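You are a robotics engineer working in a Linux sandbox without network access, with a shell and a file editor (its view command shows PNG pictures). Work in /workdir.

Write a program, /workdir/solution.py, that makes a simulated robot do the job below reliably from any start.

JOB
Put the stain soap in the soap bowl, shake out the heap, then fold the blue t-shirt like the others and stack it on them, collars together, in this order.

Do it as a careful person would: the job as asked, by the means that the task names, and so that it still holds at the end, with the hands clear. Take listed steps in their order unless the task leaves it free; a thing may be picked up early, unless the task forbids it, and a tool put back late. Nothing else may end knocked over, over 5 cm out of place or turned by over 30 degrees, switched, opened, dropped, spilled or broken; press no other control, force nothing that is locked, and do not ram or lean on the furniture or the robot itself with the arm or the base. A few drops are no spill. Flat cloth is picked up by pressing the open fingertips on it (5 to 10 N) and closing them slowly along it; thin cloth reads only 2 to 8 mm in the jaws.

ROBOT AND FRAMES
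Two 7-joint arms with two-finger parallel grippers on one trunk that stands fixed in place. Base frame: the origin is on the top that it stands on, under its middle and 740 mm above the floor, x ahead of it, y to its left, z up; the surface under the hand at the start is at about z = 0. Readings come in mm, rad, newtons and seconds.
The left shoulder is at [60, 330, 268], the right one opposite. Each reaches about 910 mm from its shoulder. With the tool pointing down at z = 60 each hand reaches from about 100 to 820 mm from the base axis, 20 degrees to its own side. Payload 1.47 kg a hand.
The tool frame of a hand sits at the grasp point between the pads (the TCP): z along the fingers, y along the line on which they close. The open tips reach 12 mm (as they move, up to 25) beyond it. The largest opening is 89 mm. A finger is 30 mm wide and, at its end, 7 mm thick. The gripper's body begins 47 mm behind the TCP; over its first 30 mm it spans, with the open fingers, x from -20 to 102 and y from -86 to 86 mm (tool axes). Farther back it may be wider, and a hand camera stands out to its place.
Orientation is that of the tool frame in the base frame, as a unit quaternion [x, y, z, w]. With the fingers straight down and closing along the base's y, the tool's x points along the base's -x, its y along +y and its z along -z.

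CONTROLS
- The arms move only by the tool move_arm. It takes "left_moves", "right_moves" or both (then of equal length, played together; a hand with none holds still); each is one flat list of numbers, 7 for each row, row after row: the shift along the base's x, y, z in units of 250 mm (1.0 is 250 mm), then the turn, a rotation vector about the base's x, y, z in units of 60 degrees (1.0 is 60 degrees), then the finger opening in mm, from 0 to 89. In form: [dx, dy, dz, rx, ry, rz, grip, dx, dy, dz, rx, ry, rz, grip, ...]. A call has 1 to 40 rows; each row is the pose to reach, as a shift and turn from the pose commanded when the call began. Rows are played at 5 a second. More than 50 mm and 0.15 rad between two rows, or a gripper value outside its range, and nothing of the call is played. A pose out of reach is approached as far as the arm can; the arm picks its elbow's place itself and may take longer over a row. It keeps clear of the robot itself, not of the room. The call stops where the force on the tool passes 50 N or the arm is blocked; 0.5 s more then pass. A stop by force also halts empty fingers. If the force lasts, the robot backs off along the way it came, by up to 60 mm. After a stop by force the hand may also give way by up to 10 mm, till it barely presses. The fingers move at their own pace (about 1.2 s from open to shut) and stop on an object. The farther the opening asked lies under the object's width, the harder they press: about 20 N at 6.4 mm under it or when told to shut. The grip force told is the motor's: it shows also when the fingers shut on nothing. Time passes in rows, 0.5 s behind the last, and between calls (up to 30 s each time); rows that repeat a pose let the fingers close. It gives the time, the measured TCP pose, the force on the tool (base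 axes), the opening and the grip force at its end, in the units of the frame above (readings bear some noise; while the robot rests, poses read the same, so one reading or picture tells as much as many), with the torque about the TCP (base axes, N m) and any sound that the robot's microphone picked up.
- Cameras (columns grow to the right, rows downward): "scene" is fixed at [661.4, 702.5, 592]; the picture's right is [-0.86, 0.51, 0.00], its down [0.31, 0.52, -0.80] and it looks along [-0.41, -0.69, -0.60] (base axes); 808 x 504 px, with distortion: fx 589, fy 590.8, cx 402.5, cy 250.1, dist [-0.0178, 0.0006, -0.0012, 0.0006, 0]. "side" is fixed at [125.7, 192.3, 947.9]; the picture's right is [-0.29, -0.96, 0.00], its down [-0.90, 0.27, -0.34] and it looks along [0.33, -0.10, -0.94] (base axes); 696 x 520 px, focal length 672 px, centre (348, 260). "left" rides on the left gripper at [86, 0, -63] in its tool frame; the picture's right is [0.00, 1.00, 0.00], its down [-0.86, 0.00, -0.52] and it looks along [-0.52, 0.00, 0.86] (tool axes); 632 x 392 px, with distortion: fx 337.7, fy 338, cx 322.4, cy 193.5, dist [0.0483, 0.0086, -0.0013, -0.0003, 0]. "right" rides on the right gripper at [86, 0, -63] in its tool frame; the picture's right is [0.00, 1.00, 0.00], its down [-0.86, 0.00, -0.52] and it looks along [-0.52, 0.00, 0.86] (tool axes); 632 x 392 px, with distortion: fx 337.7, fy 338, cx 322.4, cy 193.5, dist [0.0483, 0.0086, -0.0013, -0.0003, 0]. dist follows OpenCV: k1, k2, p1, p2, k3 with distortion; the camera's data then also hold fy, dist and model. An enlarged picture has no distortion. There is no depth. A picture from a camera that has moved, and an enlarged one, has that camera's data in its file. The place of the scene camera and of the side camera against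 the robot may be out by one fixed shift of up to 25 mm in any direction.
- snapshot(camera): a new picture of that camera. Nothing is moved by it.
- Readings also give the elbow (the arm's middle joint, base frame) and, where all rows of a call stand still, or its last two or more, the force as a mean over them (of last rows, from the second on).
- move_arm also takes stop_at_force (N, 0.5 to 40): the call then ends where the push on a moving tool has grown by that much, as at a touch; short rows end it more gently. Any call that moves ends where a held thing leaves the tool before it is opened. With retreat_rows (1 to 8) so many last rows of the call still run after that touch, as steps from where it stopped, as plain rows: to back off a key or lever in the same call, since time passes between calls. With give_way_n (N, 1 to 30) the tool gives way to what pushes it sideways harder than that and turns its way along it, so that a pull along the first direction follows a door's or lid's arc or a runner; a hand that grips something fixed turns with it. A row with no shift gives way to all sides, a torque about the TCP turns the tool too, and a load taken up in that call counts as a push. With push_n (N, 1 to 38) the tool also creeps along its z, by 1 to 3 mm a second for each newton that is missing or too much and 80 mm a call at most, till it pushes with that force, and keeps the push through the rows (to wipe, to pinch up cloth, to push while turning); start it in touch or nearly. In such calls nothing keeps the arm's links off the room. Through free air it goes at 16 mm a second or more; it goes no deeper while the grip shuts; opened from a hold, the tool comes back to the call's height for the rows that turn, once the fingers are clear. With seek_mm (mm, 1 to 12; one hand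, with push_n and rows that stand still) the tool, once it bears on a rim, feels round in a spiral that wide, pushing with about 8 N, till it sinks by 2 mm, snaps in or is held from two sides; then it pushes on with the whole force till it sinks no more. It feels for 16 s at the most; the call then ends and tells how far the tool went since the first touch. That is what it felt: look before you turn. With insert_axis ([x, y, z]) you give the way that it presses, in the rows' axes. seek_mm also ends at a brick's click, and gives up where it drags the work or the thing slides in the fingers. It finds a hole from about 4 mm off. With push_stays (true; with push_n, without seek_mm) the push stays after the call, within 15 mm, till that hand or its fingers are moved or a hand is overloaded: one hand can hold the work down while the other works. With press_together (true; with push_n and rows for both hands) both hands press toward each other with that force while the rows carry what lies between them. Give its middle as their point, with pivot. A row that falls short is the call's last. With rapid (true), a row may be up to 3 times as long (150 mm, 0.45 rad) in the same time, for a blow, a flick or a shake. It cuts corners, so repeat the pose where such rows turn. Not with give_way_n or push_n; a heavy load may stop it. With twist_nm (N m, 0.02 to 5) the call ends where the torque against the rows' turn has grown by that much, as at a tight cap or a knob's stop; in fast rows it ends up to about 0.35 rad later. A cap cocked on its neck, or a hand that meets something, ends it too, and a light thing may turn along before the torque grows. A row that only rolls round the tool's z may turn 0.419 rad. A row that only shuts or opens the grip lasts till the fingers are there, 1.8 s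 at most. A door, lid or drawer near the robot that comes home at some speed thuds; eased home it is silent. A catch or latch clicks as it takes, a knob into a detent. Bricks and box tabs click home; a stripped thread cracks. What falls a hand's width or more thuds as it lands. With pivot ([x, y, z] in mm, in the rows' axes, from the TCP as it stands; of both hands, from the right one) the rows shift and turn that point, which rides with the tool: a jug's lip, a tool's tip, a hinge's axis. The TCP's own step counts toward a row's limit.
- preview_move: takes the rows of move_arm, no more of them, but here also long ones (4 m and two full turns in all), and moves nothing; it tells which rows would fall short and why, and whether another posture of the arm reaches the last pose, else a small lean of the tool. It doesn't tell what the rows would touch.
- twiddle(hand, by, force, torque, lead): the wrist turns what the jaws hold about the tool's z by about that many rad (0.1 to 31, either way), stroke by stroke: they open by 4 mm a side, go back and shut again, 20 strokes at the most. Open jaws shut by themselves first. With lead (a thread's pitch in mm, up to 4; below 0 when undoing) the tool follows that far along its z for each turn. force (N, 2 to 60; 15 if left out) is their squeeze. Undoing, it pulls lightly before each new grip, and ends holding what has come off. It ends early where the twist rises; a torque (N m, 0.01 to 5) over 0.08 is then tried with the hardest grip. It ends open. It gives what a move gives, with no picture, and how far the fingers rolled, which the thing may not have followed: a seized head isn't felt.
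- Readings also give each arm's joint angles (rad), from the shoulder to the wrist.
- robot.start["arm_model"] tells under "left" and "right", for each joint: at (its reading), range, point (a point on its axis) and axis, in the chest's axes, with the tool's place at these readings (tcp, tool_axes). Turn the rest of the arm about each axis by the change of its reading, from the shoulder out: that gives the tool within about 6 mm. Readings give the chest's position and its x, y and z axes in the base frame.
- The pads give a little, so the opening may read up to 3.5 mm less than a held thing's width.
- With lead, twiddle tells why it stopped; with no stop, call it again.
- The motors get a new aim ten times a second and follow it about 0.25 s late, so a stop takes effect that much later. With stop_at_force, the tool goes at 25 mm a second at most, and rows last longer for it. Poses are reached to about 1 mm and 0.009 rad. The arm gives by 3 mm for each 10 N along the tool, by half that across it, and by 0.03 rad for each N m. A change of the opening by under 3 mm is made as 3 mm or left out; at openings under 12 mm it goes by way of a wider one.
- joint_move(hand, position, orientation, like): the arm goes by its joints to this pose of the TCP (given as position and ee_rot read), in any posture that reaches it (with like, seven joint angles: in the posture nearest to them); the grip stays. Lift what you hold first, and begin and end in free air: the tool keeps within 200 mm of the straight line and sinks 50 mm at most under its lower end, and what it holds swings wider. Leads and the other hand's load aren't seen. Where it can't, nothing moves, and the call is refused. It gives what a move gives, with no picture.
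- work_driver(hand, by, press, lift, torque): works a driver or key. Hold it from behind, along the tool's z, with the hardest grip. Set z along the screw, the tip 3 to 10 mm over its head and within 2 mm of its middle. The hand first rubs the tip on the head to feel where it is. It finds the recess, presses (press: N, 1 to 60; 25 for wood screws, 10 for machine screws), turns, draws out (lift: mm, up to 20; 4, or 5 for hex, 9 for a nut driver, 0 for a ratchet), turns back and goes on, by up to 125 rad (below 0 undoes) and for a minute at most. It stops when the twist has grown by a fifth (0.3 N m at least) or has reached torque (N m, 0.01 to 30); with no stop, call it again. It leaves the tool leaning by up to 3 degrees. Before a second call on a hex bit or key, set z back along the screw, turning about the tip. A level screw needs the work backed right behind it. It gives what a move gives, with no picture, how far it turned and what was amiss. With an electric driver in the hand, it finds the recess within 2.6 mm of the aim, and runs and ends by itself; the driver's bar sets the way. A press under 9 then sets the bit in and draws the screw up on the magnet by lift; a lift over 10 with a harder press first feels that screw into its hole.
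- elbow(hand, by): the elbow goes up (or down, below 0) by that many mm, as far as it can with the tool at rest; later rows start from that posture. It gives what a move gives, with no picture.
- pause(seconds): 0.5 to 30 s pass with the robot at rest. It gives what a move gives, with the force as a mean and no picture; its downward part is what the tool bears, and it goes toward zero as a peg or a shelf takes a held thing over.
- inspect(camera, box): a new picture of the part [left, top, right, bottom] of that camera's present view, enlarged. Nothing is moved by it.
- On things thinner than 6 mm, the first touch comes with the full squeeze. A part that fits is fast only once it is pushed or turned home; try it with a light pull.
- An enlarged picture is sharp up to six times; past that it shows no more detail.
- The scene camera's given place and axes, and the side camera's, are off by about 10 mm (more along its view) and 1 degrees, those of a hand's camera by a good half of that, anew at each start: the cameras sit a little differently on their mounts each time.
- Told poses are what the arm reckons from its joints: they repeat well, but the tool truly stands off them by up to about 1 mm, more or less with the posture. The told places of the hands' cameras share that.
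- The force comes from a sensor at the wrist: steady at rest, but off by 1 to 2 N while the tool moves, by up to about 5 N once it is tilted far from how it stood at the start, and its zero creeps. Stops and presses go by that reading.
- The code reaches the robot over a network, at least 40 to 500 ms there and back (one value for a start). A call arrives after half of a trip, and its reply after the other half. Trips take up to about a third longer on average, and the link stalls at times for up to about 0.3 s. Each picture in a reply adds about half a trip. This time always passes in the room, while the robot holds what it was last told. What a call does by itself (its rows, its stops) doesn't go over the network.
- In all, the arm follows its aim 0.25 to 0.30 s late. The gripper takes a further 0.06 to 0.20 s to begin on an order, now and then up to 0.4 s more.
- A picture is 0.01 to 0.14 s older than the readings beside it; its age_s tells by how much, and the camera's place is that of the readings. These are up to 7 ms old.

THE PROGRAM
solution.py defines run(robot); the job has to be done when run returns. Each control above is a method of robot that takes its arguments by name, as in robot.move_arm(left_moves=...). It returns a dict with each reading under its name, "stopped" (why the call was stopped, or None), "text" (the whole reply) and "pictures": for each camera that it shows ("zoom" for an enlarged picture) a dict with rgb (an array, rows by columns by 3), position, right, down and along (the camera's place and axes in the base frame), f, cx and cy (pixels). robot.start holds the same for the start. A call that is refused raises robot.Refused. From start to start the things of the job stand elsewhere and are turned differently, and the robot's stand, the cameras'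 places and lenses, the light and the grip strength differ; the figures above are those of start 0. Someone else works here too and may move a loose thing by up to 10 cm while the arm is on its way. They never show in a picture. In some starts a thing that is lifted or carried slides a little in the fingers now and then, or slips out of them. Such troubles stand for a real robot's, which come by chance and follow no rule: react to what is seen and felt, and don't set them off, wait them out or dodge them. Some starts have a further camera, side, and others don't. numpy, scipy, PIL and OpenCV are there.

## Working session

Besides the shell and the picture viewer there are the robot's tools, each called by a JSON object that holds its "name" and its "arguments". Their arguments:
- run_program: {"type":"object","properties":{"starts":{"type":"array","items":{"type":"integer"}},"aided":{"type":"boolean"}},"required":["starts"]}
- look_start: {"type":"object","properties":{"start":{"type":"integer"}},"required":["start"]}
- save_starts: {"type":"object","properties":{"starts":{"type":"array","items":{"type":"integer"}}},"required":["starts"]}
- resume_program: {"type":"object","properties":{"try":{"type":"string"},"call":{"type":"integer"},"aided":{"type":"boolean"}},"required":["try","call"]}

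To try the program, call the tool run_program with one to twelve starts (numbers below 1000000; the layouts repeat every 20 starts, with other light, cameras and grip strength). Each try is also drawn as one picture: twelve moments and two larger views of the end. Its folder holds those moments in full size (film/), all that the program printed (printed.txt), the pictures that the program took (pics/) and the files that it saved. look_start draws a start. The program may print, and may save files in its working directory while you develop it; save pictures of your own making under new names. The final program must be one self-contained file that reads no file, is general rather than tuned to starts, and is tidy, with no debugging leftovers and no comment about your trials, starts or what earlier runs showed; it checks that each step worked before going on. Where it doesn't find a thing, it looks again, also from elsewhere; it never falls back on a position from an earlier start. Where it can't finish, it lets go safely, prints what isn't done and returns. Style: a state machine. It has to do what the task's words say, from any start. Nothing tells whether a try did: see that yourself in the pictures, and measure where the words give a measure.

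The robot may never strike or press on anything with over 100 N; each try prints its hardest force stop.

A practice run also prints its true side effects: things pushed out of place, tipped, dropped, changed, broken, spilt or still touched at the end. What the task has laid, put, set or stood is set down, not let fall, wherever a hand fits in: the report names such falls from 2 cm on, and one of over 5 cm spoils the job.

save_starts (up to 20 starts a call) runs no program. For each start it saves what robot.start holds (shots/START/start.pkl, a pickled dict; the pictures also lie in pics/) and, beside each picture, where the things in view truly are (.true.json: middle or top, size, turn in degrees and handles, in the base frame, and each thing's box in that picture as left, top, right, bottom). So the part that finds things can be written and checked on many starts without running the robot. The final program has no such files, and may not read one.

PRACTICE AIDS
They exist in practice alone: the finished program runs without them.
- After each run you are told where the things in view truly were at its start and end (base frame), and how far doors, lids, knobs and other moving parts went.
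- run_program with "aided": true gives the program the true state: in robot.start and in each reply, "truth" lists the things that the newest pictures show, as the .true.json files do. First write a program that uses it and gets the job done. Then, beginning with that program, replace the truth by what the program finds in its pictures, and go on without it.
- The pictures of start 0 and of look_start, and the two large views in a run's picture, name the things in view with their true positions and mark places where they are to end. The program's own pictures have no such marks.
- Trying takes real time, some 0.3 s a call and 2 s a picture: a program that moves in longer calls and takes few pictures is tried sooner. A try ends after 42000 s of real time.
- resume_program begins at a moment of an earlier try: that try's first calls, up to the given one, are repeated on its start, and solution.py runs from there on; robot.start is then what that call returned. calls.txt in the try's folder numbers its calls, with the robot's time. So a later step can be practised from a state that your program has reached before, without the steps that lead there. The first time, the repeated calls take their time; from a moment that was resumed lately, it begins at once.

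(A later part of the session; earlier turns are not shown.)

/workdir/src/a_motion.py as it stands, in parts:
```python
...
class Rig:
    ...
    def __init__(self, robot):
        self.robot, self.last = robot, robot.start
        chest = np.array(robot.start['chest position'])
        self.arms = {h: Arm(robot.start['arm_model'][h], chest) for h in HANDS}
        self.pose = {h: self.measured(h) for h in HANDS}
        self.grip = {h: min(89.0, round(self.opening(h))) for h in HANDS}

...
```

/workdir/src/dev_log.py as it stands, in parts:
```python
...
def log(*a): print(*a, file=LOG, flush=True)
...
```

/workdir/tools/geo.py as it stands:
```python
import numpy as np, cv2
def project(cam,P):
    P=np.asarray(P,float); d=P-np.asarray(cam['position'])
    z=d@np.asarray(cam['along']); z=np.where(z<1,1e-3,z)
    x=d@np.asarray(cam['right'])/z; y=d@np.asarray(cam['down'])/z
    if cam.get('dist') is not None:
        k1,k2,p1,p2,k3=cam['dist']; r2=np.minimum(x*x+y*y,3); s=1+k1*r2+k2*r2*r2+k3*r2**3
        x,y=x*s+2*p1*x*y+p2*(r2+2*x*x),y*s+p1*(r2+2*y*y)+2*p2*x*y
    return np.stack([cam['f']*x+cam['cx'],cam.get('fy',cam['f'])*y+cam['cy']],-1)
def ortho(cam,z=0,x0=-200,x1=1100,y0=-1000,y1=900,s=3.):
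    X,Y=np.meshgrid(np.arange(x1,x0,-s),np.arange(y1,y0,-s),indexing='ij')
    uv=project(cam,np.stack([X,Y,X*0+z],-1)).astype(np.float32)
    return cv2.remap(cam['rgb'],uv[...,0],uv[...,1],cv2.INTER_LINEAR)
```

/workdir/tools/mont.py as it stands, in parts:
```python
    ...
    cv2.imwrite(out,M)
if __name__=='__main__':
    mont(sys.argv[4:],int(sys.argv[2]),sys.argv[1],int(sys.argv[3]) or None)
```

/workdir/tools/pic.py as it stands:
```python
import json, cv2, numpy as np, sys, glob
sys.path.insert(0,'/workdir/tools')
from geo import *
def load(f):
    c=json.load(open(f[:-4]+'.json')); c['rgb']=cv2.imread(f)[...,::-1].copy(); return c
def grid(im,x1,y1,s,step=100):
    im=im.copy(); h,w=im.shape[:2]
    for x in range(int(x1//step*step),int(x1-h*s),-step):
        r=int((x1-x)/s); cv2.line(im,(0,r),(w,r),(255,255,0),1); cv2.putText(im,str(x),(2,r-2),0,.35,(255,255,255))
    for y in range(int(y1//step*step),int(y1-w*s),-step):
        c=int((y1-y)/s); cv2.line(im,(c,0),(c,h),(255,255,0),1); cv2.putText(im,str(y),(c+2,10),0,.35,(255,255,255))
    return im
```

```bash
cd /workdir; cat > tools/stages.py <<'E'
"""ortho of each look (the picture before each scene snapshot that follows two hand snapshots)"""
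import sys,re,os; sys.path.insert(0,'/workdir/tools')
from pic import *
def looks(d):
    fs=sorted(glob.glob(d+'/pics/*.png')); out=[]
    for i,f in enumerate(fs):
        if 'scene' in f and i>4 and 'scene' not in fs[i-1] and fs[i-1][-8:]==fs[i-2][-8:] and load(fs[i-2])['position'][2]>550: out.append(fs[i-2])
    return out
if __name__=='__main__':
    rows=[]; s=float(sys.argv[2]); skip=int(sys.argv[3]); N=int(sys.argv[4])
    for d in sys.argv[5:]:
        row=[]
        for f in looks(d)[skip:skip+N]:
            c=load(f); y=round(c['position'][1]/50)*50; o=ortho(c,3,100,740,y-330,y+330,s); o=cv2.addWeighted(o,.85,grid(o,740,y+330,s),.15,0)
            cv2.putText(o,d.split('start')[1]+':'+os.path.basename(f)[:3],(40,25),0,.6,(255,255,255),2); row.append(o)
        if row: rows.append(np.hstack(row+[row[0]*0]*(N-len(row))))
    cv2.imwrite(sys.argv[1],np.vstack(rows)[...,::-1])
E
python3 tools/stages.py view/a.jpg 2.5 2 7 runs/008_start{23,25,26,28,29,30}; python3 tools/stages.py view/b.jpg 2.5 2 7 runs/008_start{31,33,34,35,259}
```

```text
(no output)
```

View /workdir/view/a.jpg

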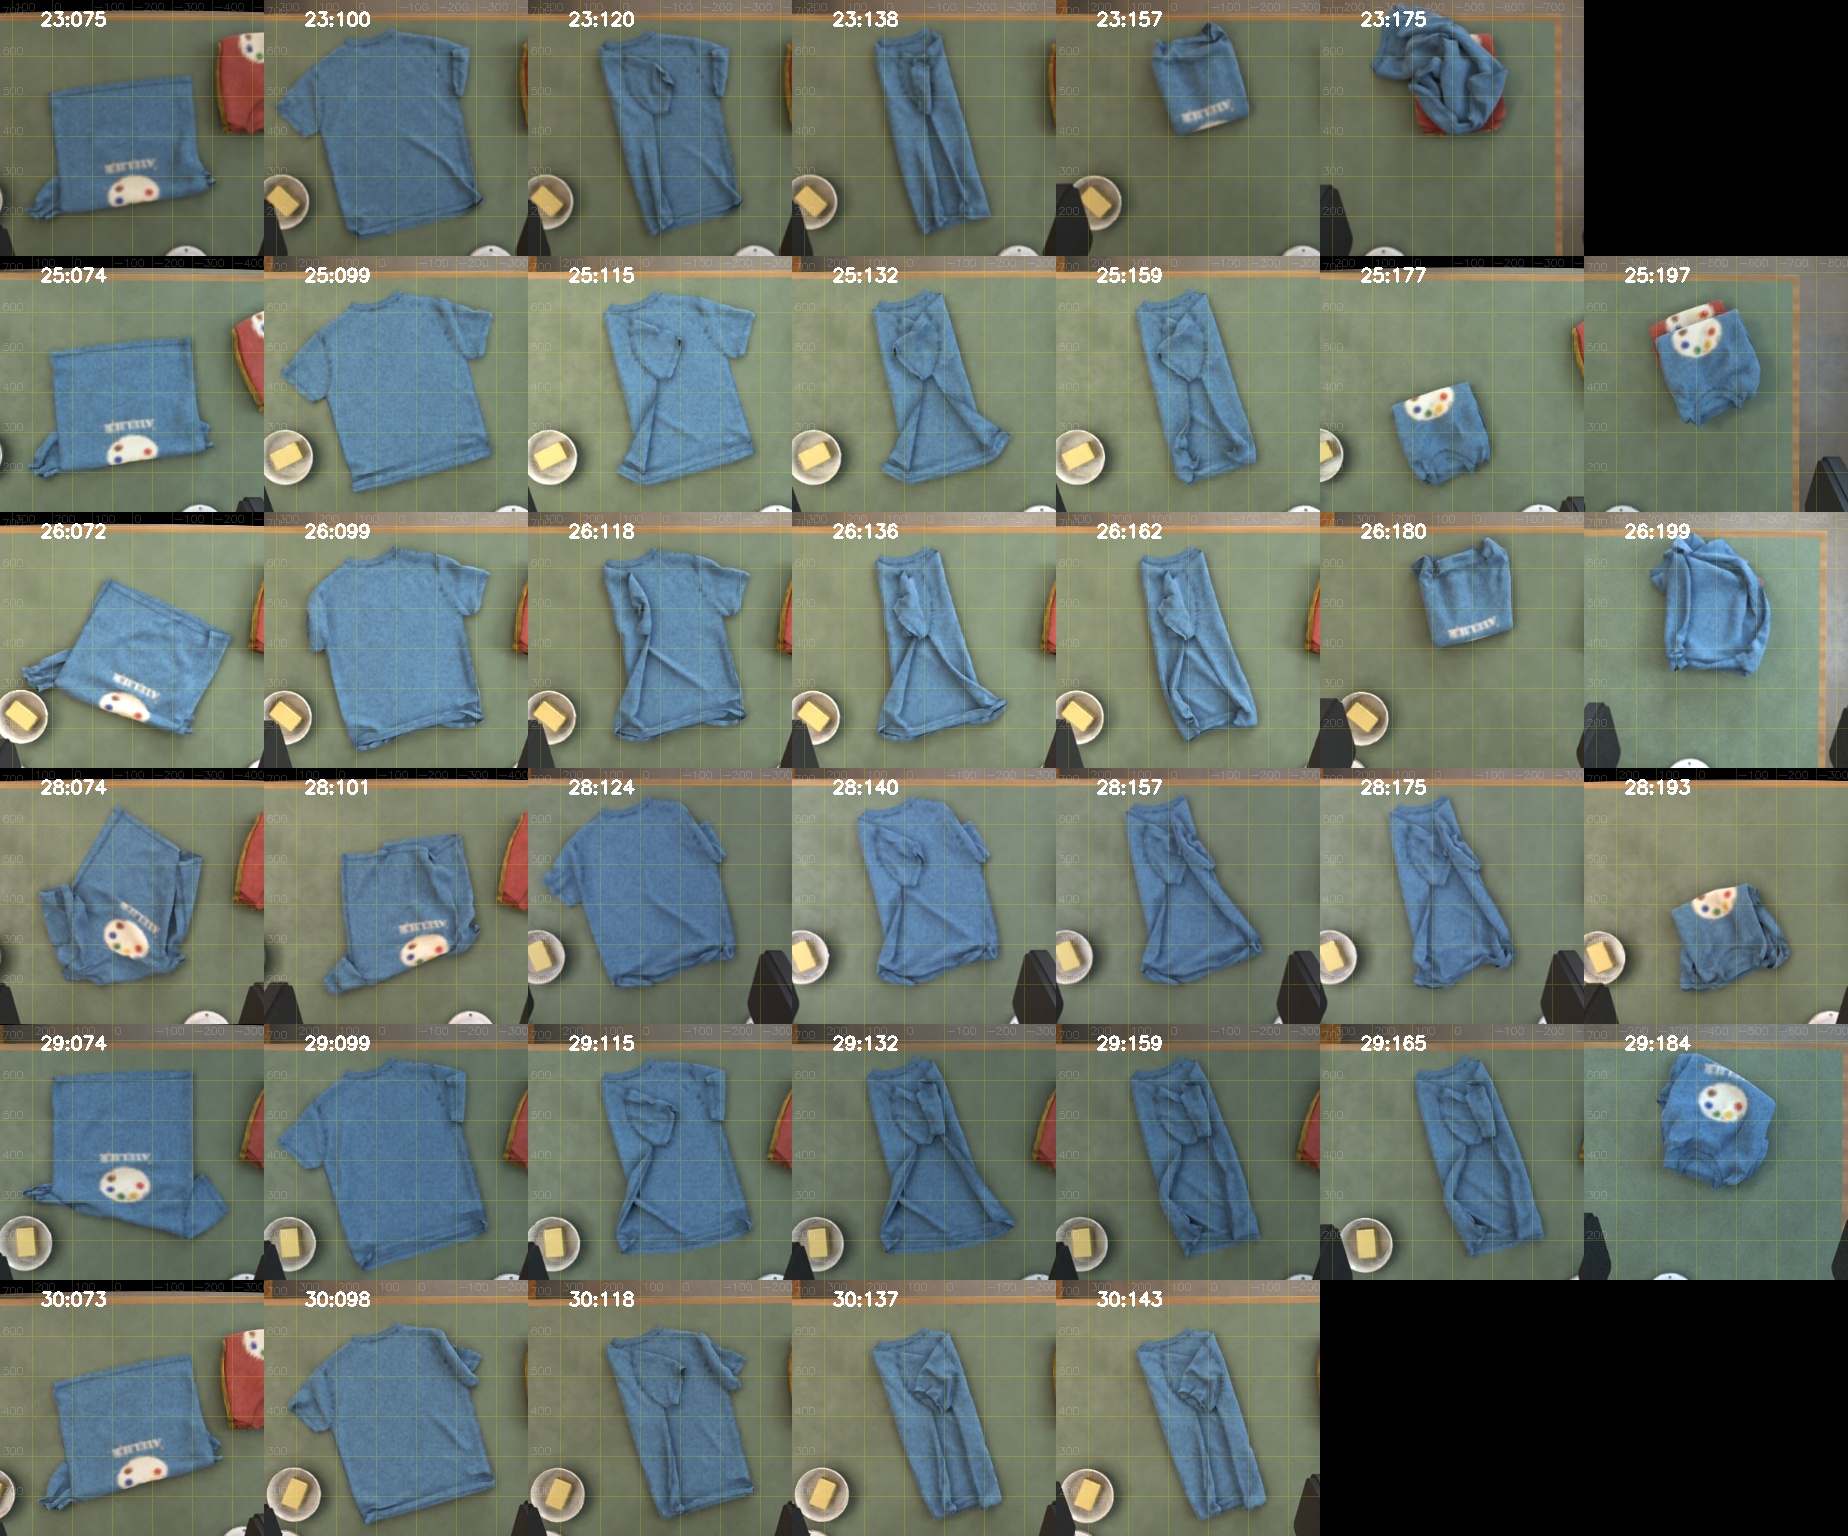

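View /workdir/view/b.jpg

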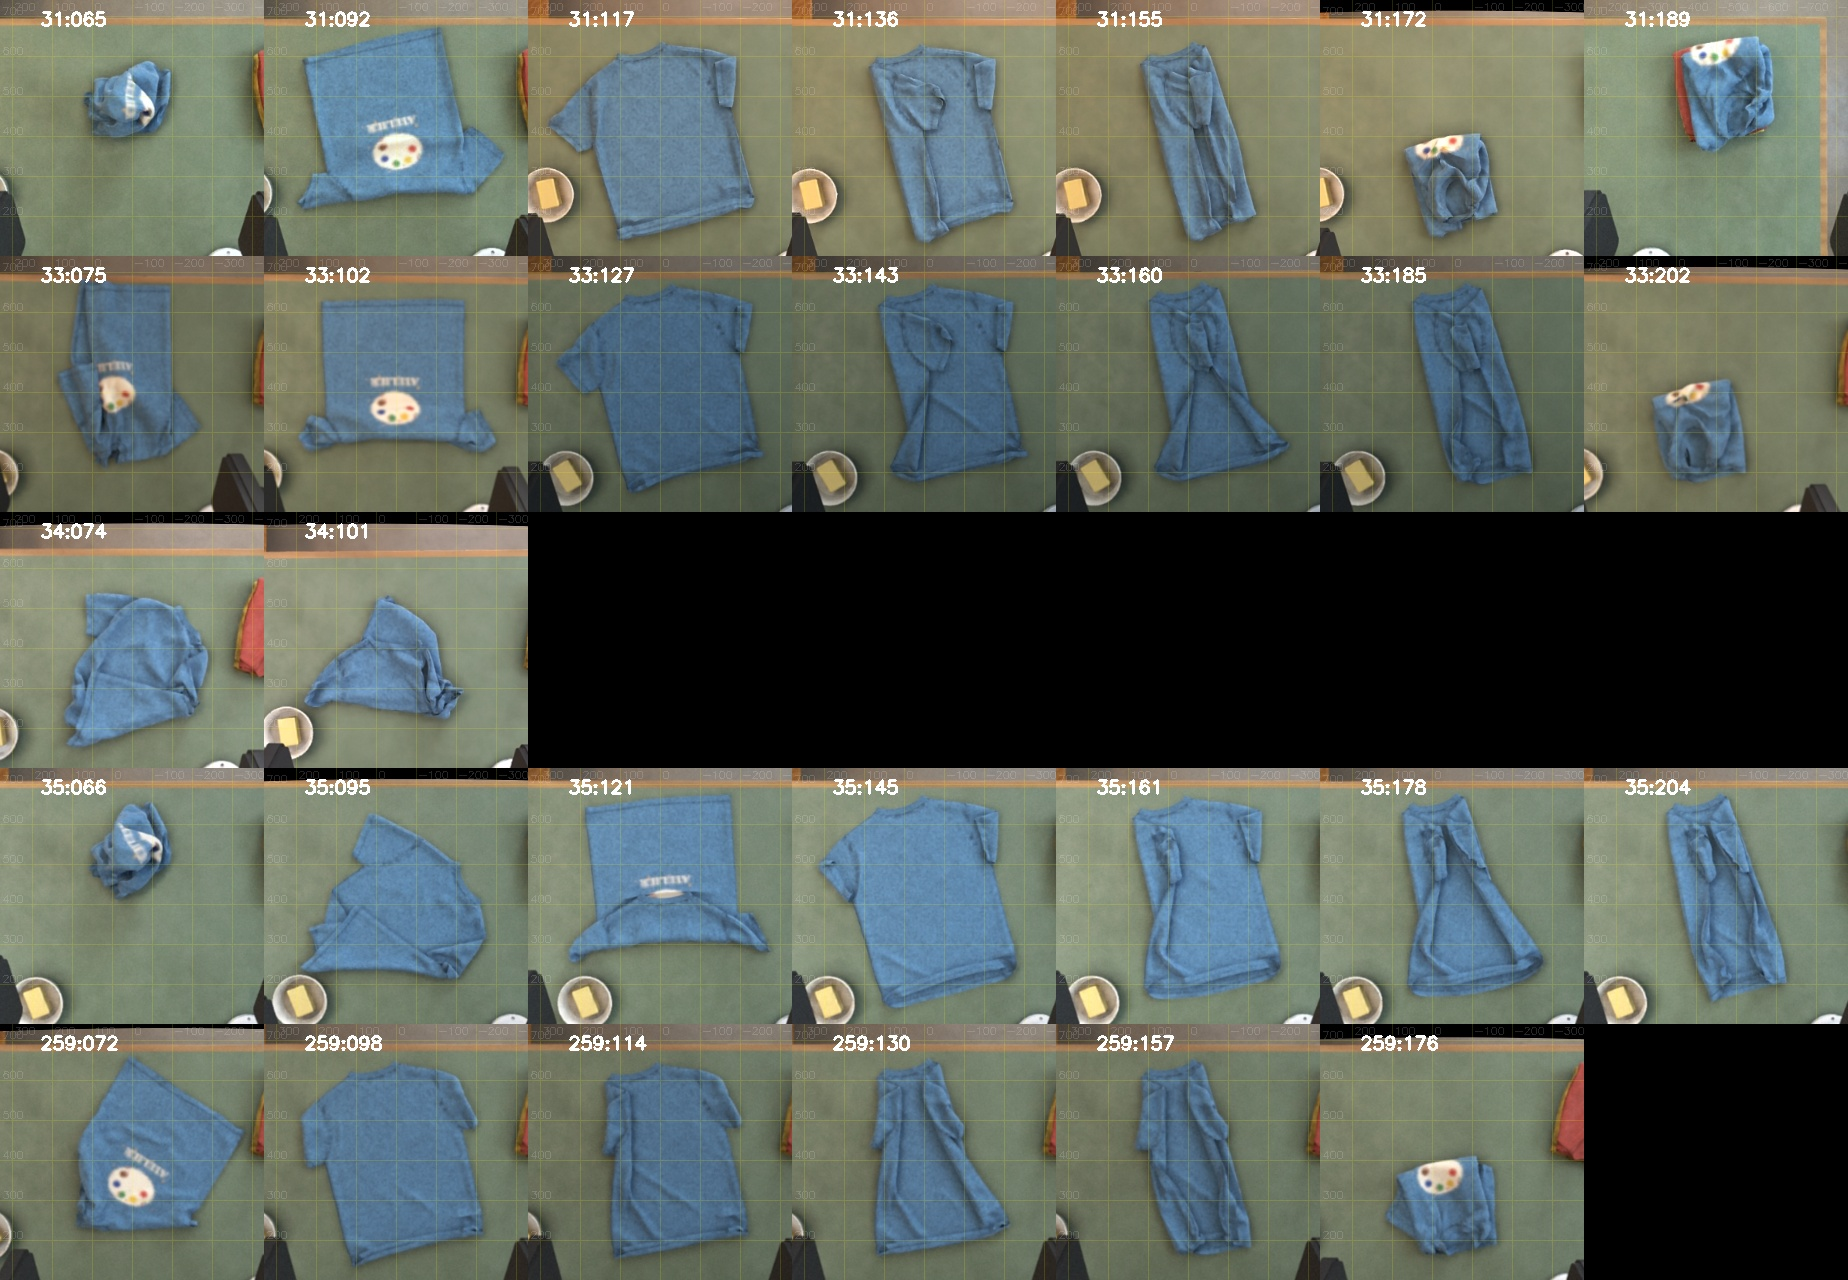

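```bash
cd /workdir; cat > tools/zoomlook.py <<'E'
import sys; sys.path.insert(0,'/workdir/tools')
from pic import *
def blue(im):
    f=im.astype(np.float32)+4; return (np.log(f[...,2]/f[...,1])>.08)&(np.log(f[...,2]/f[...,0])>.3)
def crop(f,half=200,s=.85,z=3):
    c=load(f); o=ortho(c,z,100,740,-750,500,4); m=cv2.erode(blue(o).astype(np.uint8),np.ones((5,5))); r,k=np.nonzero(m); x,y=740-4*(r.min()+r.max())/2,500-4*(k.min()+k.max())/2
    x,y=round(x),round(y); o=ortho(c,z,x-half,x+half,y-half,y+half,s); o=cv2.addWeighted(o,.88,grid(o,x+half,y+half,s),.12,0)
    cv2.putText(o,f.split('start')[1].replace('/pics/',':')[:-4],(40,25),0,.6,(255,255,255),2); return o
if __name__=='__main__':
    out,cols,half,s=sys.argv[1],int(sys.argv[2]),int(sys.argv[3]),float(sys.argv[4]); I=[]
    for a in sys.argv[6:]:
        a=a.split(':'); I.append(crop(glob.glob(f'/workdir/runs/{sys.argv[5]}_start{a[0]}/pics/{int(a[1]):03d}_*.png')[0],half,s,float(a[2]) if len(a)>2 else 3))
    I+=[I[0]*0]*(-len(I)%cols); cv2.imwrite(out,np.vstack([np.hstack(I[i:i+cols]) for i in range(0,len(I),cols)])[...,::-1])
E
ls runs/008_start28/pics | tail -8; ls runs/008_start33/pics | tail -8; python3 tools/zoomlook.py view/a.jpg 4 190 .8 008 25:177:15 25:197:50 31:172:15 31:189:50 29:184:50 23:157:15 26:180:15 33:202:15 33:221:50 28:210:50; sed -n '50,400p' runs/008_start25/log.txt | cut -d'|' -f1 | cut -c1-190 | awk '{ if ($0 !~ /joint_move/ ) print }'
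```

```text
203_scene.json
203_scene.png
209_right.json
209_right.png
211_right.json
211_right.png
212_scene.json
212_scene.png
212_scene.json
212_scene.png
218_right.json
218_right.png
220_right.json
220_right.png
221_scene.json
221_scene.png
47 move_arm t 72.2 real 26 4  L [510, 64, 45] 45.2 [-0.1, -0.1, -0.1] R [592, -117, 45] 45.2 [0.5, -0.2, 0.4]   
48 move_arm t 79.7 real 465 10 {'push_n': 7} L [512, 62, 28] 4.8 [-1.6, -0.1, 8.0] R [594, -117, 30] 6.4 [-0.5, -0.7, 6.8]   
49 move_arm t 83.1 real 154 9 {'rapid': True} L [457, 10, 616] 4.4 [-0.3, 0.3, -0.4] R [492, -188, 617] 6.0 [-2.5, 0.0, -1.8]   
50 move_arm t 89.5 real 328 3 {'stop_at_force': 2.5} L [434, 140, 616] 4.4 [0.1, -2.4, -0.3] R [514, -318, 616] 6.0 [-2.7, 2.1, -1.3] stopped in row 3 (left hand): the force on the tool chan
span 450.57725221793953
51 move_arm t 91.7 real 133 7 {'rapid': True} L [436, 133, 625] 4.4 [-1.1, -1.0, 0.8] R [514, -314, 626] 6.0 [-2.7, -0.1, 0.2]   
52 snapshot t 0.0 real 11 scene {'own_corners': [[494, -313, 352], [388, 1, 331], [467, 129, 610], [546, -308, 549]], 'neck': [478, -98, 447], 'lies_open': 0.18, 'top_z': 619.0}
53 move_arm t 96.2 real 176 17 {'rapid': True} L [212, 87, 34] 4.4 [0.1, 0.1, 0.5] R [292, -351, 35] 6.0 [1.2, 0.5, 0.3]   
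54 move_arm t 98.5 real 80 1  L [212, 87, 33] 40.4 [-0.3, 0.3, 0.1] R [292, -353, 36] 40.0 [1.1, 0.3, 0.6]   
55 move_arm t 100.0 real 47 4  L [211, 87, 154] 40.4 [-0.5, 0.2, 0.1] R [292, -353, 155] 40.0 [1.5, 0.1, 0.5]   
57 move_arm t 103.7 real 6 1  R [292, -353, 154] 88.8 [0.8, 0.1, 0.1]   
59 snapshot t 0.0 real 2 right {'own_corners': [[536, -300, 17], [499, 41, 11], [231, 84, 7], [321, -344, 13]], 'neck': [389, -121, 2], 'lies_open': 0.61, 'top_z': 33.0}
60 move_arm t 107.7 real 6 4 {'rapid': True} R [348, -284, 560] 88.8 [-1.2, -0.1, -1.1]   
61 snapshot t 0.0 real 2 right {'own_corners': [[536, -300, 17], [499, 41, 11], [231, 84, 7], [321, -344, 13]], 'neck': [389, -121, 2], 'lies_open': 0.61, 'top_z': 33.0}
62 snapshot t 0.0 real 3 scene {'own_corners': [[536, -300, 17], [499, 41, 11], [231, 84, 7], [321, -344, 13]], 'neck': [389, -121, 2], 'lies_open': 0.61, 'top_z': 33.0}
place 389 [ 210. -110.] 15
spread [np.float64(17.0)] {'left': [-84, 0, 0, 58, 9], 'right': [-264, 0, -15, 58, 9]}
64 move_arm t 112.2 real 6 1  L [326, 370, 383] 45.2 [-0.2, 0.0, 0.1] R [326, -371, 384] 45.2 [-0.7, 0.4, 0.1]   
67 snapshot t 0.0 real 2 left {'own_corners': [[536, -300, 17], [499, 41, 11], [231, 84, 7], [321, -344, 13]], 'neck': [389, -121, 2], 'lies_open': 0.61, 'top_z': 33.0}
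68 snapshot t 0.0 real 2 right {'own_corners': [[536, -300, 17], [499, 41, 11], [231, 84, 7], [321, -344, 13]], 'neck': [389, -121, 2], 'lies_open': 0.61, 'top_z': 33.0}
69 move_arm t 119.6 real 69 4  L [475, 19, 32] 45.2 [0.0, 0.2, 0.2] R [508, -284, 32] 45.2 [0.2, 0.5, 0.0]   
70 move_arm t 126.5 real 379 7 {'push_n': 7} L [477, 18, 28] 4.0 [-1.4, 0.8, 8.5] R [509, -284, 27] 3.6 [-1.2, 0.3, 7.2]   
71 move_arm t 129.8 real 141 9 {'rapid': True} L [390, 98, 618] 4.0 [-0.3, 0.1, -0.3] R [471, -197, 618] 3.6 [-2.2, -0.3, -1.4]   
72 move_arm t 131.8 real 73 7 {'rapid': True} L [393, 99, 616] 4.0 [0.6, 0.2, -1.1] R [471, -198, 616] 3.6 [-2.2, -1.2, -1.8]   
73 snapshot t 0.0 real 7 scene {'own_corners': [[500, -209, 610], [419, 127, 614], [434, 129, 238], [538, -247, 246]], 'neck': [521, -16, 211], 'lies_open': 0.17, 'top_z': 615.0}
74 move_arm t 137.2 real 202 19 {'rapid': True} L [170, 32, 30] 3.6 [1.4, 0.5, 5.4] R [247, -245, 32] 3.6 [1.4, 1.2, 6.3]   
75 move_arm t 140.4 real 111 1  L [169, 32, 31] 39.6 [-0.3, 0.0, 0.3] R [246, -246, 34] 39.6 [-0.1, 0.2, -0.1]   
76 move_arm t 142.0 real 34 4  L [170, 33, 149] 39.6 [-0.3, 0.0, -0.2] R [245, -246, 150] 39.6 [-0.3, 0.6, 0.4]   
78 move_arm t 145.8 real 6 1  L [170, 32, 149] 88.8 [0.0, 0.1, -0.1]   
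80 snapshot t 0.0 real 2 left {'own_corners': [[274, -268, 16], [184, 62, 14], [460, 232, 4], [596, -272, 7]], 'neck': [623, 1, 2], 'lies_open': 0.92, 'top_z': 19.0}
81 move_arm t 150.5 real 5 4 {'rapid': True} L [399, 85, 560] 88.8 [-0.1, 0.1, -0.2]   
82 snapshot t 0.0 real 1 left {'own_corners': [[274, -268, 16], [184, 62, 14], [460, 232, 4], [596, -272, 7]], 'neck': [623, 1, 2], 'lies_open': 0.92, 'top_z': 19.0}
83 snapshot t 0.0 real 2 scene {'own_corners': [[274, -268, 16], [184, 62, 14], [460, 232, 4], [596, -272, 7]], 'neck': [623, 1, 2], 'lies_open': 0.92, 'top_z': 19.0}
fold side sleeve [np.float64(0.0), np.float64(0.0)] ['left']
85 move_arm t 155.0 real 5 1  L [326, 370, 384] 44.9 [-0.3, 0.1, 0.1]   
87 move_arm t 158.2 real 13 3  L [464, 218, 33] 44.9 [-0.1, 0.3, 0.3]   
88 move_arm t 165.1 real 215 7 {'push_n': 7} L [466, 216, 27] 4.0 [-0.3, -1.6, 7.2]   
89 move_arm t 168.8 real 143 15  L [539, -71, 39] 4.0 [-0.2, 0.5, 0.3]   
90 snapshot t 0.0 real 9 scene {'own_corners': [[277, -265, 17], [230, 46, 16], [532, -71, 17], [596, -268, 6]], 'neck': [621, 14, 2], 'lies_open': 0.71, 'top_z': 28.0}
91 move_arm t 170.6 real 51 1  L [538, -71, 39] 40.0 [-0.1, 0.0, 0.2]   
92 move_arm t 171.9 real 34 3  L [542, -87, 151] 40.0 [-0.4, 0.1, -0.2]   
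93 move_arm t 173.6 real 5 1  L [542, -87, 151] 88.8 [-0.3, 0.2, -0.1]   
95 snapshot t 0.0 real 2 left {'own_corners': [[277, -265, 17], [230, 46, 16], [534, -90, 17], [596, -268, 6]], 'neck': [621, 14, 2], 'lies_open': 0.71, 'top_z': 27.0}
96 move_arm t 177.1 real 4 4 {'rapid': True} L [399, 85, 560] 88.8 [-0.3, 0.4, 0.1]   
97 snapshot t 0.0 real 2 left {'own_corners': [[277, -265, 17], [230, 46, 16], [534, -90, 17], [596, -268, 6]], 'neck': [621, 14, 2], 'lies_open': 0.71, 'top_z': 27.0}
98 snapshot t 0.0 real 2 scene {'own_corners': [[277, -265, 17], [230, 46, 16], [534, -90, 17], [596, -268, 6]], 'neck': [621, 14, 2], 'lies_open': 0.71, 'top_z': 27.0}
fold side sleeve [np.float64(139.9), np.float64(0.0)] ['right']
100 move_arm t 181.2 real 3 1  R [326, -370, 384] 44.5 [-0.3, -0.2, -0.4]   
102 move_arm t 184.7 real 11 3  R [593, -257, 32] 44.5 [-0.1, 0.5, 0.3]   
103 move_arm t 191.6 real 227 7 {'push_n': 7} R [594, -256, 26] 4.0 [-1.0, 1.6, 6.9]   
104 move_arm t 195.9 real 147 14  R [518, 16, 38] 4.0 [0.0, 0.6, 0.2]   
105 snapshot t 0.0 real 9 scene {'own_corners': [[308, -232, 15], [235, 45, 16], [531, -83, 19], [521, 15, 21]], 'neck': [626, 1, 2], 'lies_open': 0.51, 'top_z': 34.0}
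106 move_arm t 198.4 real 69 1  R [518, 16, 37] 40.0 [0.0, 0.2, 0.1]   
107 move_arm t 199.7 real 28 3  R [513, 32, 149] 40.0 [0.2, 0.3, 0.0]   
109 move_arm t 203.0 real 3 1  L [326, 370, 384] 88.8 [-0.1, 0.5, 0.2]   
111 snapshot t 0.0 real 2 left {'own_corners': [[308, -233, 14], [235, 45, 16], [532, -86, 19], [516, 27, 19]], 'neck': [626, 1, 2], 'lies_open': 0.51, 'top_z': 36.0}
112 move_arm t 208.1 real 5 4 {'rapid': True} L [399, 86, 560] 88.8 [-0.1, 0.1, 0.1]   
113 snapshot t 0.0 real 2 left {'own_corners': [[308, -233, 14], [235, 45, 16], [532, -86, 19], [516, 27, 19]], 'neck': [626, 1, 2], 'lies_open': 0.51, 'top_z': 36.0}
114 snapshot t 0.0 real 2 scene {'own_corners': [[308, -233, 14], [235, 45, 16], [532, -86, 19], [516, 27, 19]], 'neck': [626, 1, 2], 'lies_open': 0.51, 'top_z': 36.0}
fold side hems [np.float64(76.3), np.float64(137.4)] ['left', 'right']
fold side hem [np.float64(1.6), np.float64(0.4)] ['right']
116 move_arm t 213.0 real 3 1  R [326, -370, 384] 45.2 [-0.8, 0.3, -0.6]   
118 move_arm t 216.8 real 12 3  R [208, 53, 32] 45.2 [0.0, 0.6, -0.1]   
119 move_arm t 219.7 real 106 7 {'push_n': 7} R [208, 54, 29] 2.0 [0.5, -0.8, 6.0]   
120 move_arm t 221.4 real 61 5  R [235, -58, 35] 2.0 [-0.5, 0.7, 0.5]   
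121 snapshot t 0.0 real 8 scene {'own_corners': [[298, -230, 15], [258, -59, 12], [531, -87, 19], [515, 27, 19]], 'neck': [626, 1, 2], 'lies_open': 0.49, 'top_z': 40.0}
122 move_arm t 223.1 real 55 1  R [235, -58, 34] 40.0 [0.1, 0.4, 0.6]   
123 move_arm t 224.4 real 41 3  R [239, -73, 150] 40.0 [0.1, 0.5, -0.4]   
fold side hem [np.float64(0.0), np.float64(2.4)] ['left']
125 move_arm t 228.4 real 5 1  L [326, 370, 384] 45.2 [0.0, 0.3, 0.2]   
127 move_arm t 232.4 real 23 3  L [290, -248, 32] 45.2 [-0.1, 0.6, 0.2]   
128 move_arm t 235.3 real 101 7 {'push_n': 7} L [290, -250, 29] 2.9 [-0.3, 2.3, 6.7]   
129 move_arm t 237.0 real 57 5  L [261, -139, 35] 2.9 [0.0, 0.4, 1.6]   
130 snapshot t 0.0 real 8 scene {'own_corners': [[274, -135, 18], [251, -59, 7], [530, -90, 18], [505, 26, 19]], 'neck': [626, 1, 2], 'lies_open': 0.47, 'top_z': 41.0}
131 move_arm t 238.7 real 61 1  L [261, -139, 34] 39.6 [-0.1, 1.0, 1.3]   
132 move_arm t 240.0 real 40 3  L [256, -122, 149] 39.6 [-0.1, 0.4, -0.1]   
133 move_arm t 241.7 real 18 1  L [256, -123, 150] 88.8 [-0.1, 0.2, 0.1]   
135 snapshot t 0.0 real 2 left {'own_corners': [[266, -133, 13], [250, -69, 7], [531, -90, 18], [504, 25, 20]], 'neck': [626, 1, 2], 'lies_open': 0.48, 'top_z': 43.0}
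136 move_arm t 247.4 real 6 4 {'rapid': True} L [399, 85, 561] 88.8 [0.1, 0.2, 0.1]   
137 snapshot t 0.0 real 2 left {'own_corners': [[266, -133, 13], [250, -69, 7], [531, -90, 18], [504, 25, 20]], 'neck': [626, 1, 2], 'lies_open': 0.48, 'top_z': 43.0}
138 snapshot t 0.0 real 2 scene {'own_corners': [[266, -133, 13], [250, -69, 7], [531, -90, 18], [504, 25, 20]], 'neck': [626, 1, 2], 'lies_open': 0.48, 'top_z': 43.0}
fold half [np.float64(12.7), np.float64(238.7)] ['left', 'right']
140 move_arm t 252.0 real 5 1  L [326, 370, 384] 45.2 [0.1, 0.4, 0.2] R [326, -370, 384] 45.2 [-0.5, -0.4, -0.2]   
143 move_arm t 259.4 real 16 3  L [589, 58, 40] 45.2 [-0.1, 0.2, -0.1] R [616, -84, 43] 45.2 [-0.1, 0.0, -0.6]   
144 move_arm t 266.7 real 317 9 {'push_n': 7} L [590, 54, 29] 4.0 [-1.9, -2.3, 7.8] R [619, -76, 31] 4.0 [-2.4, 2.1, 8.2]   
145 move_arm t 271.2 real 184 18  L [211, -27, 48] 4.0 [0.8, -0.5, 1.0] R [241, -186, 47] 3.6 [0.8, 1.0, 1.0]   
146 snapshot t 0.0 real 7 scene {'own_corners': [[269, -129, 11], [246, -69, 5], [317, -111, 20], [370, -141, 9]], 'neck': [201, -108, 41], 'lies_open': 0.24, 'top_z': 52.0}
147 move_arm t 272.9 real 49 1  L [211, -27, 47] 40.0 [0.0, 0.5, 0.1] R [241, -186, 47] 39.6 [0.7, -0.3, 0.7]   
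148 move_arm t 274.2 real 37 3  L [195, -30, 144] 40.0 [0.0, 0.3, -0.3] R [226, -190, 148] 39.6 [1.1, 0.6, 0.5]   
150 move_arm t 278.7 real 4 1  R [226, -190, 148] 88.8 [0.9, 0.3, 0.6]   
152 snapshot t 0.0 real 2 right {'own_corners': [[266, -121, 10], [247, -70, 5], [321, -109, 19], [371, -140, 9]], 'neck': [193, -110, 11], 'lies_open': 0.24, 'top_z': 43.0}
153 move_arm t 282.9 real 4 4 {'rapid': True} R [348, -238, 560] 88.8 [-1.8, 0.0, -0.8]   
154 snapshot t 0.0 real 1 right {'own_corners': [[266, -121, 10], [247, -70, 5], [321, -109, 19], [371, -140, 9]], 'neck': [193, -110, 11], 'lies_open': 0.24, 'top_z': 43.0}
155 snapshot t 0.0 real 2 scene {'own_corners': [[266, -121, 10], [247, -70, 5], [321, -109, 19], [371, -140, 9]], 'neck': [193, -110, 11], 'lies_open': 0.24, 'top_z': 43.0}
carry 9.213497541656011 [np.float64(53.0), np.float64(1205.1)] ['left', 'right']
157 move_arm t 287.3 real 3 1  L [326, 370, 384] 65.3 [-0.1, 0.6, -0.2] R [326, -370, 383] 64.7 [-0.4, 0.4, -0.3]   
160 move_arm t 293.2 real 15 3  L [201, -56, 48] 65.3 [-0.1, 0.6, 0.0] R [254, -184, 50] 64.7 [1.0, 0.6, 0.8]   
161 move_arm t 298.1 real 194 11 {'push_n': 7} L [204, -61, 35] 8.8 [2.6, -3.3, 7.8] R [251, -180, 36] 9.2 [0.9, 5.9, 9.3]   
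162 move_arm t 303.0 real 223 20  L [566, -395, 334] 8.5 [2.8, -5.0, -0.8] R [643, -532, 354] 8.5 [-3.7, 5.3, -0.1]   
163 snapshot t 0.0 real 10 scene {'own_corners': [[650, -495, 309], [605, -445, 300], [655, -497, 253], [691, -549, 241]], 'neck': [572, -464, 339], 'lies_open': 0.12, 'top_z': 363.0}
164 move_arm t 306.8 real 182 14  L [357, -489, 72] 8.8 [5.9, -2.6, 7.0] R [427, -631, 80] 8.8 [0.0, 5.9, 5.2]   
165 move_arm t 309.4 real 116 1  L [359, -490, 75] 45.2 [-0.1, 0.7, -0.3] R [427, -630, 80] 44.5 [0.6, 0.6, 0.1]   
166 move_arm t 311.5 real 50 3  L [343, -492, 161] 45.2 [-0.1, 0.5, -0.3] R [416, -639, 181] 44.5 [0.4, 0.7, 0.1]   
168 move_arm t 317.5 real 4 1  R [416, -639, 181] 88.8 [0.1, 0.0, -0.1]   
170 snapshot t 0.0 real 2 right {'own_corners': [[430, -589, 48], [399, -541, 47], [483, -571, 48], [542, -595, 50]], 'neck': [355, -563, 48], 'lies_open': 0.25, 'top_z': 84.0}
171 move_arm t 322.4 real 5 4 {'rapid': True} R [447, -671, 561] 88.8 [-1.4, 0.4, -0.9]   
172 snapshot t 0.0 real 1 right {'own_corners': [[430, -589, 48], [399, -541, 47], [483, -571, 48], [542, -595, 50]], 'neck': [355, -563, 48], 'lies_open': 0.25, 'top_z': 84.0}
173 snapshot t 0.0 real 2 scene {'own_corners': [[430, -589, 48], [399, -541, 47], [483, -571, 48], [542, -595, 50]], 'neck': [355, -563, 48], 'lies_open': 0.25, 'top_z': 84.0}Traceback (most recent call last):
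  File "/workdir/tools/zoomlook.py", line 12, in <module>
    a=a.split(':'); I.append(crop(glob.glob(f'/workdir/runs/{sys.argv[5]}_start{a[0]}/pics/{int(a[1]):03d}_*.png')[0],half,s,float(a[2]) if len(a)>2 else 3))
                             ~~~~^^^^^^^^^^^^^^^^^^^^^^^^^^^^^^^^^^^^^^^^^^^^^^^^^^^^^^^^^^^^^^^^^^^^^^^^^^^^^^^^^^^^^^^^^^^^^^^^^^^^^^^^^^^^^^^^^^^^^^^^^^^
  File "/workdir/tools/zoomlook.py", line 6, in crop
    c=load(f); o=ortho(c,z,100,740,-750,500,4); m=cv2.erode(blue(o).astype(np.uint8),np.ones((5,5))); r,k=np.nonzero(m); x,y=740-4*(r.min()+r.max())/2,500-4*(k.min()+k.max())/2
                                                                                                                                    ~~~~~^^
    return umr_minimum(a, axis, None, out, keepdims, initial, where)
ValueError: zero-size array to reduction operation minimum which has no identity
```

```bash
cd /workdir; python3 tools/zoomlook.py view/a.jpg 4 190 .8 008 25:177:15 25:197:50 31:172:15 31:189:50 29:184:50 23:157:15 26:180:15 33:202:15 33:218:50 28:209:50 259:176:15 28:193:15; for s in 27 30 259 29 35; do echo == $s; grep -E "^[a-zA-Z]|REFUSED" runs/008_start$s/log.txt | sed 's/np.float64//g' | cut -c1-160; done; tail -4 runs/008_start27/log.txt | cut -c1-300;  tail -4 runs/008_start30/log.txt | cut -c1-300; tail -4 runs/008_start259/log.txt | cut -c1-300
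```

```text
== 27
soap right 0.5529008097946644
28 joint_move REFUSED it found no way there; nothing moved
TROUBLE it found no way there; nothing moved
== 30
soap right 0.0
place 144 [250. -50.] 15
spread [(7.3)] {'left': [89, 0, 0, 40, -7], 'right': [139, 0, 0, 58, -7]}
span 449.58828103718497
place 61 [190. -40.] 15
spread [(10.2)] {'left': [-78, 0, -15, 58, 3], 'right': [-258, 0, -15, 58, 3]}
fold side [(4.1), (0.6)] ['right', 'left']
fold side [(0.0), (1.9)] ['left', 'right']
fold half [(51.7), (290.9)] ['left', 'right']
carry -9.215178942325792 [(32.8), (381.6)] ['left', 'right']
127 joint_move REFUSED it found no way there; nothing moved
TROUBLE it found no way there; nothing moved
== 259
soap left 4.146790489929488
place 25 [250.   0.] 0
spread [(11.7), (51.7)] {'left': [339, 0, 0, 58, -67], 'right': [339, 0, 0, 58, -67]}
span 293.4906987444171
place 51 [200. -40.] 15
spread [(9.5)] {'left': [237, 0, 0, 40, 48], 'right': [57, 0, -15, 58, 48]}
fold side sleeve [(0.0), (0.0)] ['left']
fold side sleeve [(0.0), (0.0)] ['left']
fold side hems [(60.5), (102.9)] ['left', 'right']
fold side hem [(1.9), (0.0)] ['right']
fold side hem [(0.0), (1.9)] ['left']
fold half [(20.2), (217.2)] ['left', 'right']
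carry -26.91192409803716 [(52.9), (823.4)] ['left', 'right']
157 joint_move REFUSED it found no way there; nothing moved
TROUBLE it found no way there; nothing moved
== 29
soap right 0.0
place 774 [270.  10.] -15
spread [(7.5)] {'left': [92, 0, 0, 58, -1], 'right': [322, 0, -15, 40, -1]}
span 444.79484705324853
place 717 [ 210. -110.] 15
spread [(16.7)] {'left': [-88, 0, 0, 58, 13], 'right': [-268, 0, -15, 58, 13]}
fold side sleeve [(0.0), (2.0)] ['left']
fold side sleeve [(4.9), (0.0)] ['right']
fold side hems [(52.8), (71.8)] ['left', 'right']
fold side hem [(1.5), (0.7)] ['right']
fold side hem [(0.0), (3.2)] ['left']
fold half [(41.0), (288.7)] ['left', 'right']
carry -34.432415691095116 [(70.5), (1013.3)] ['left', 'right']
== 35
soap right 1.8946331305482147
soap trouble a move fell short
soap right 3.0
place 79 [260.   0.] -5
spread [(9.1)] {'left': [265, 0, 0, 58, -45], 'right': [345, 0, -15, 40, 0]}
span 341.20211826050775
place 90 [270. -20.] 0
spread [(6.5), (12.7)] {'left': [-80, 0, 0, 58, 68], 'right': [-38, 0, 0, 58, 68]}
span 458.31033156634135
place 1723 [ 200. -110.] 15
spread [(19.6)] {'left': [-85, 0, 0, 40, 10], 'right': [-265, 0, -15, 58, 10]}
fold side sleeve [(0.0), (0.0)] ['left']
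fold side sleeve [(2.4), (0.0)] ['right']
fold side hems [(66.2), (96.9)] ['left', 'right']
fold side hem [(1.7), (0.5)] ['right']
fold side hem [(0.0), (3.2)] ['left']
fold half [(0.0), (1.9)] ['left']
carry 0.4314869177279661 [(106.2), (990.1)] ['left', 'right']
27 snapshot t 0.0 real 2 right {'own_corners': [[531, -29, 2], [453, -33, 1], [454, 90, 1], [499, -92, 3]], 'neck': [371, 59, 2], 'lies_open': 0.17, 'top_z': 128.0}
28 joint_move REFUSED it found no way there; nothing moved
TROUBLE it found no way there; nothing moved
29 snapshot t 0.0 real 3 scene {'own_corners': [[531, -29, 2], [453, -33, 1], [454, 90, 1], [499, -92, 3]], 'neck': [371, 59, 2], 'lies_open': 0.17, 'top_z': 128.0}
126 joint_move t 236.8 real 7   L [551, 141, 154] 64.8 [-0.1, 0.2, -0.1]   | q [0.4, 0.3, 0.0, 1.9, 0.0, 0.9, 0.6]
127 joint_move REFUSED it found no way there; nothing moved
TROUBLE it found no way there; nothing moved
128 snapshot t 0.0 real 2 scene {'own_corners': [[175, -94, 9], [195, -12, 47], [518, -12, 8], [474, 55, 14]], 'neck': [596, 95, 2], 'lies_open': 0.49, 'top_z': 52.0}
156 joint_move t 262.5 real 7   L [202, 22, 154] 64.4 [-0.1, -0.2, -0.1]   | q [1.1, -0.3, 0.0, 2.6, 0.0, 0.9, 1.2]
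157 joint_move REFUSED it found no way there; nothing moved
TROUBLE it found no way there; nothing moved
158 snapshot t 0.0 real 2 scene {'own_corners': [[212, -93, 17], [208, -36, 7], [254, 121, 6], [378, -135, 1]], 'neck': [178, -62, 5], 'lies_open': 0.29, 'top_z': 46.0}
```

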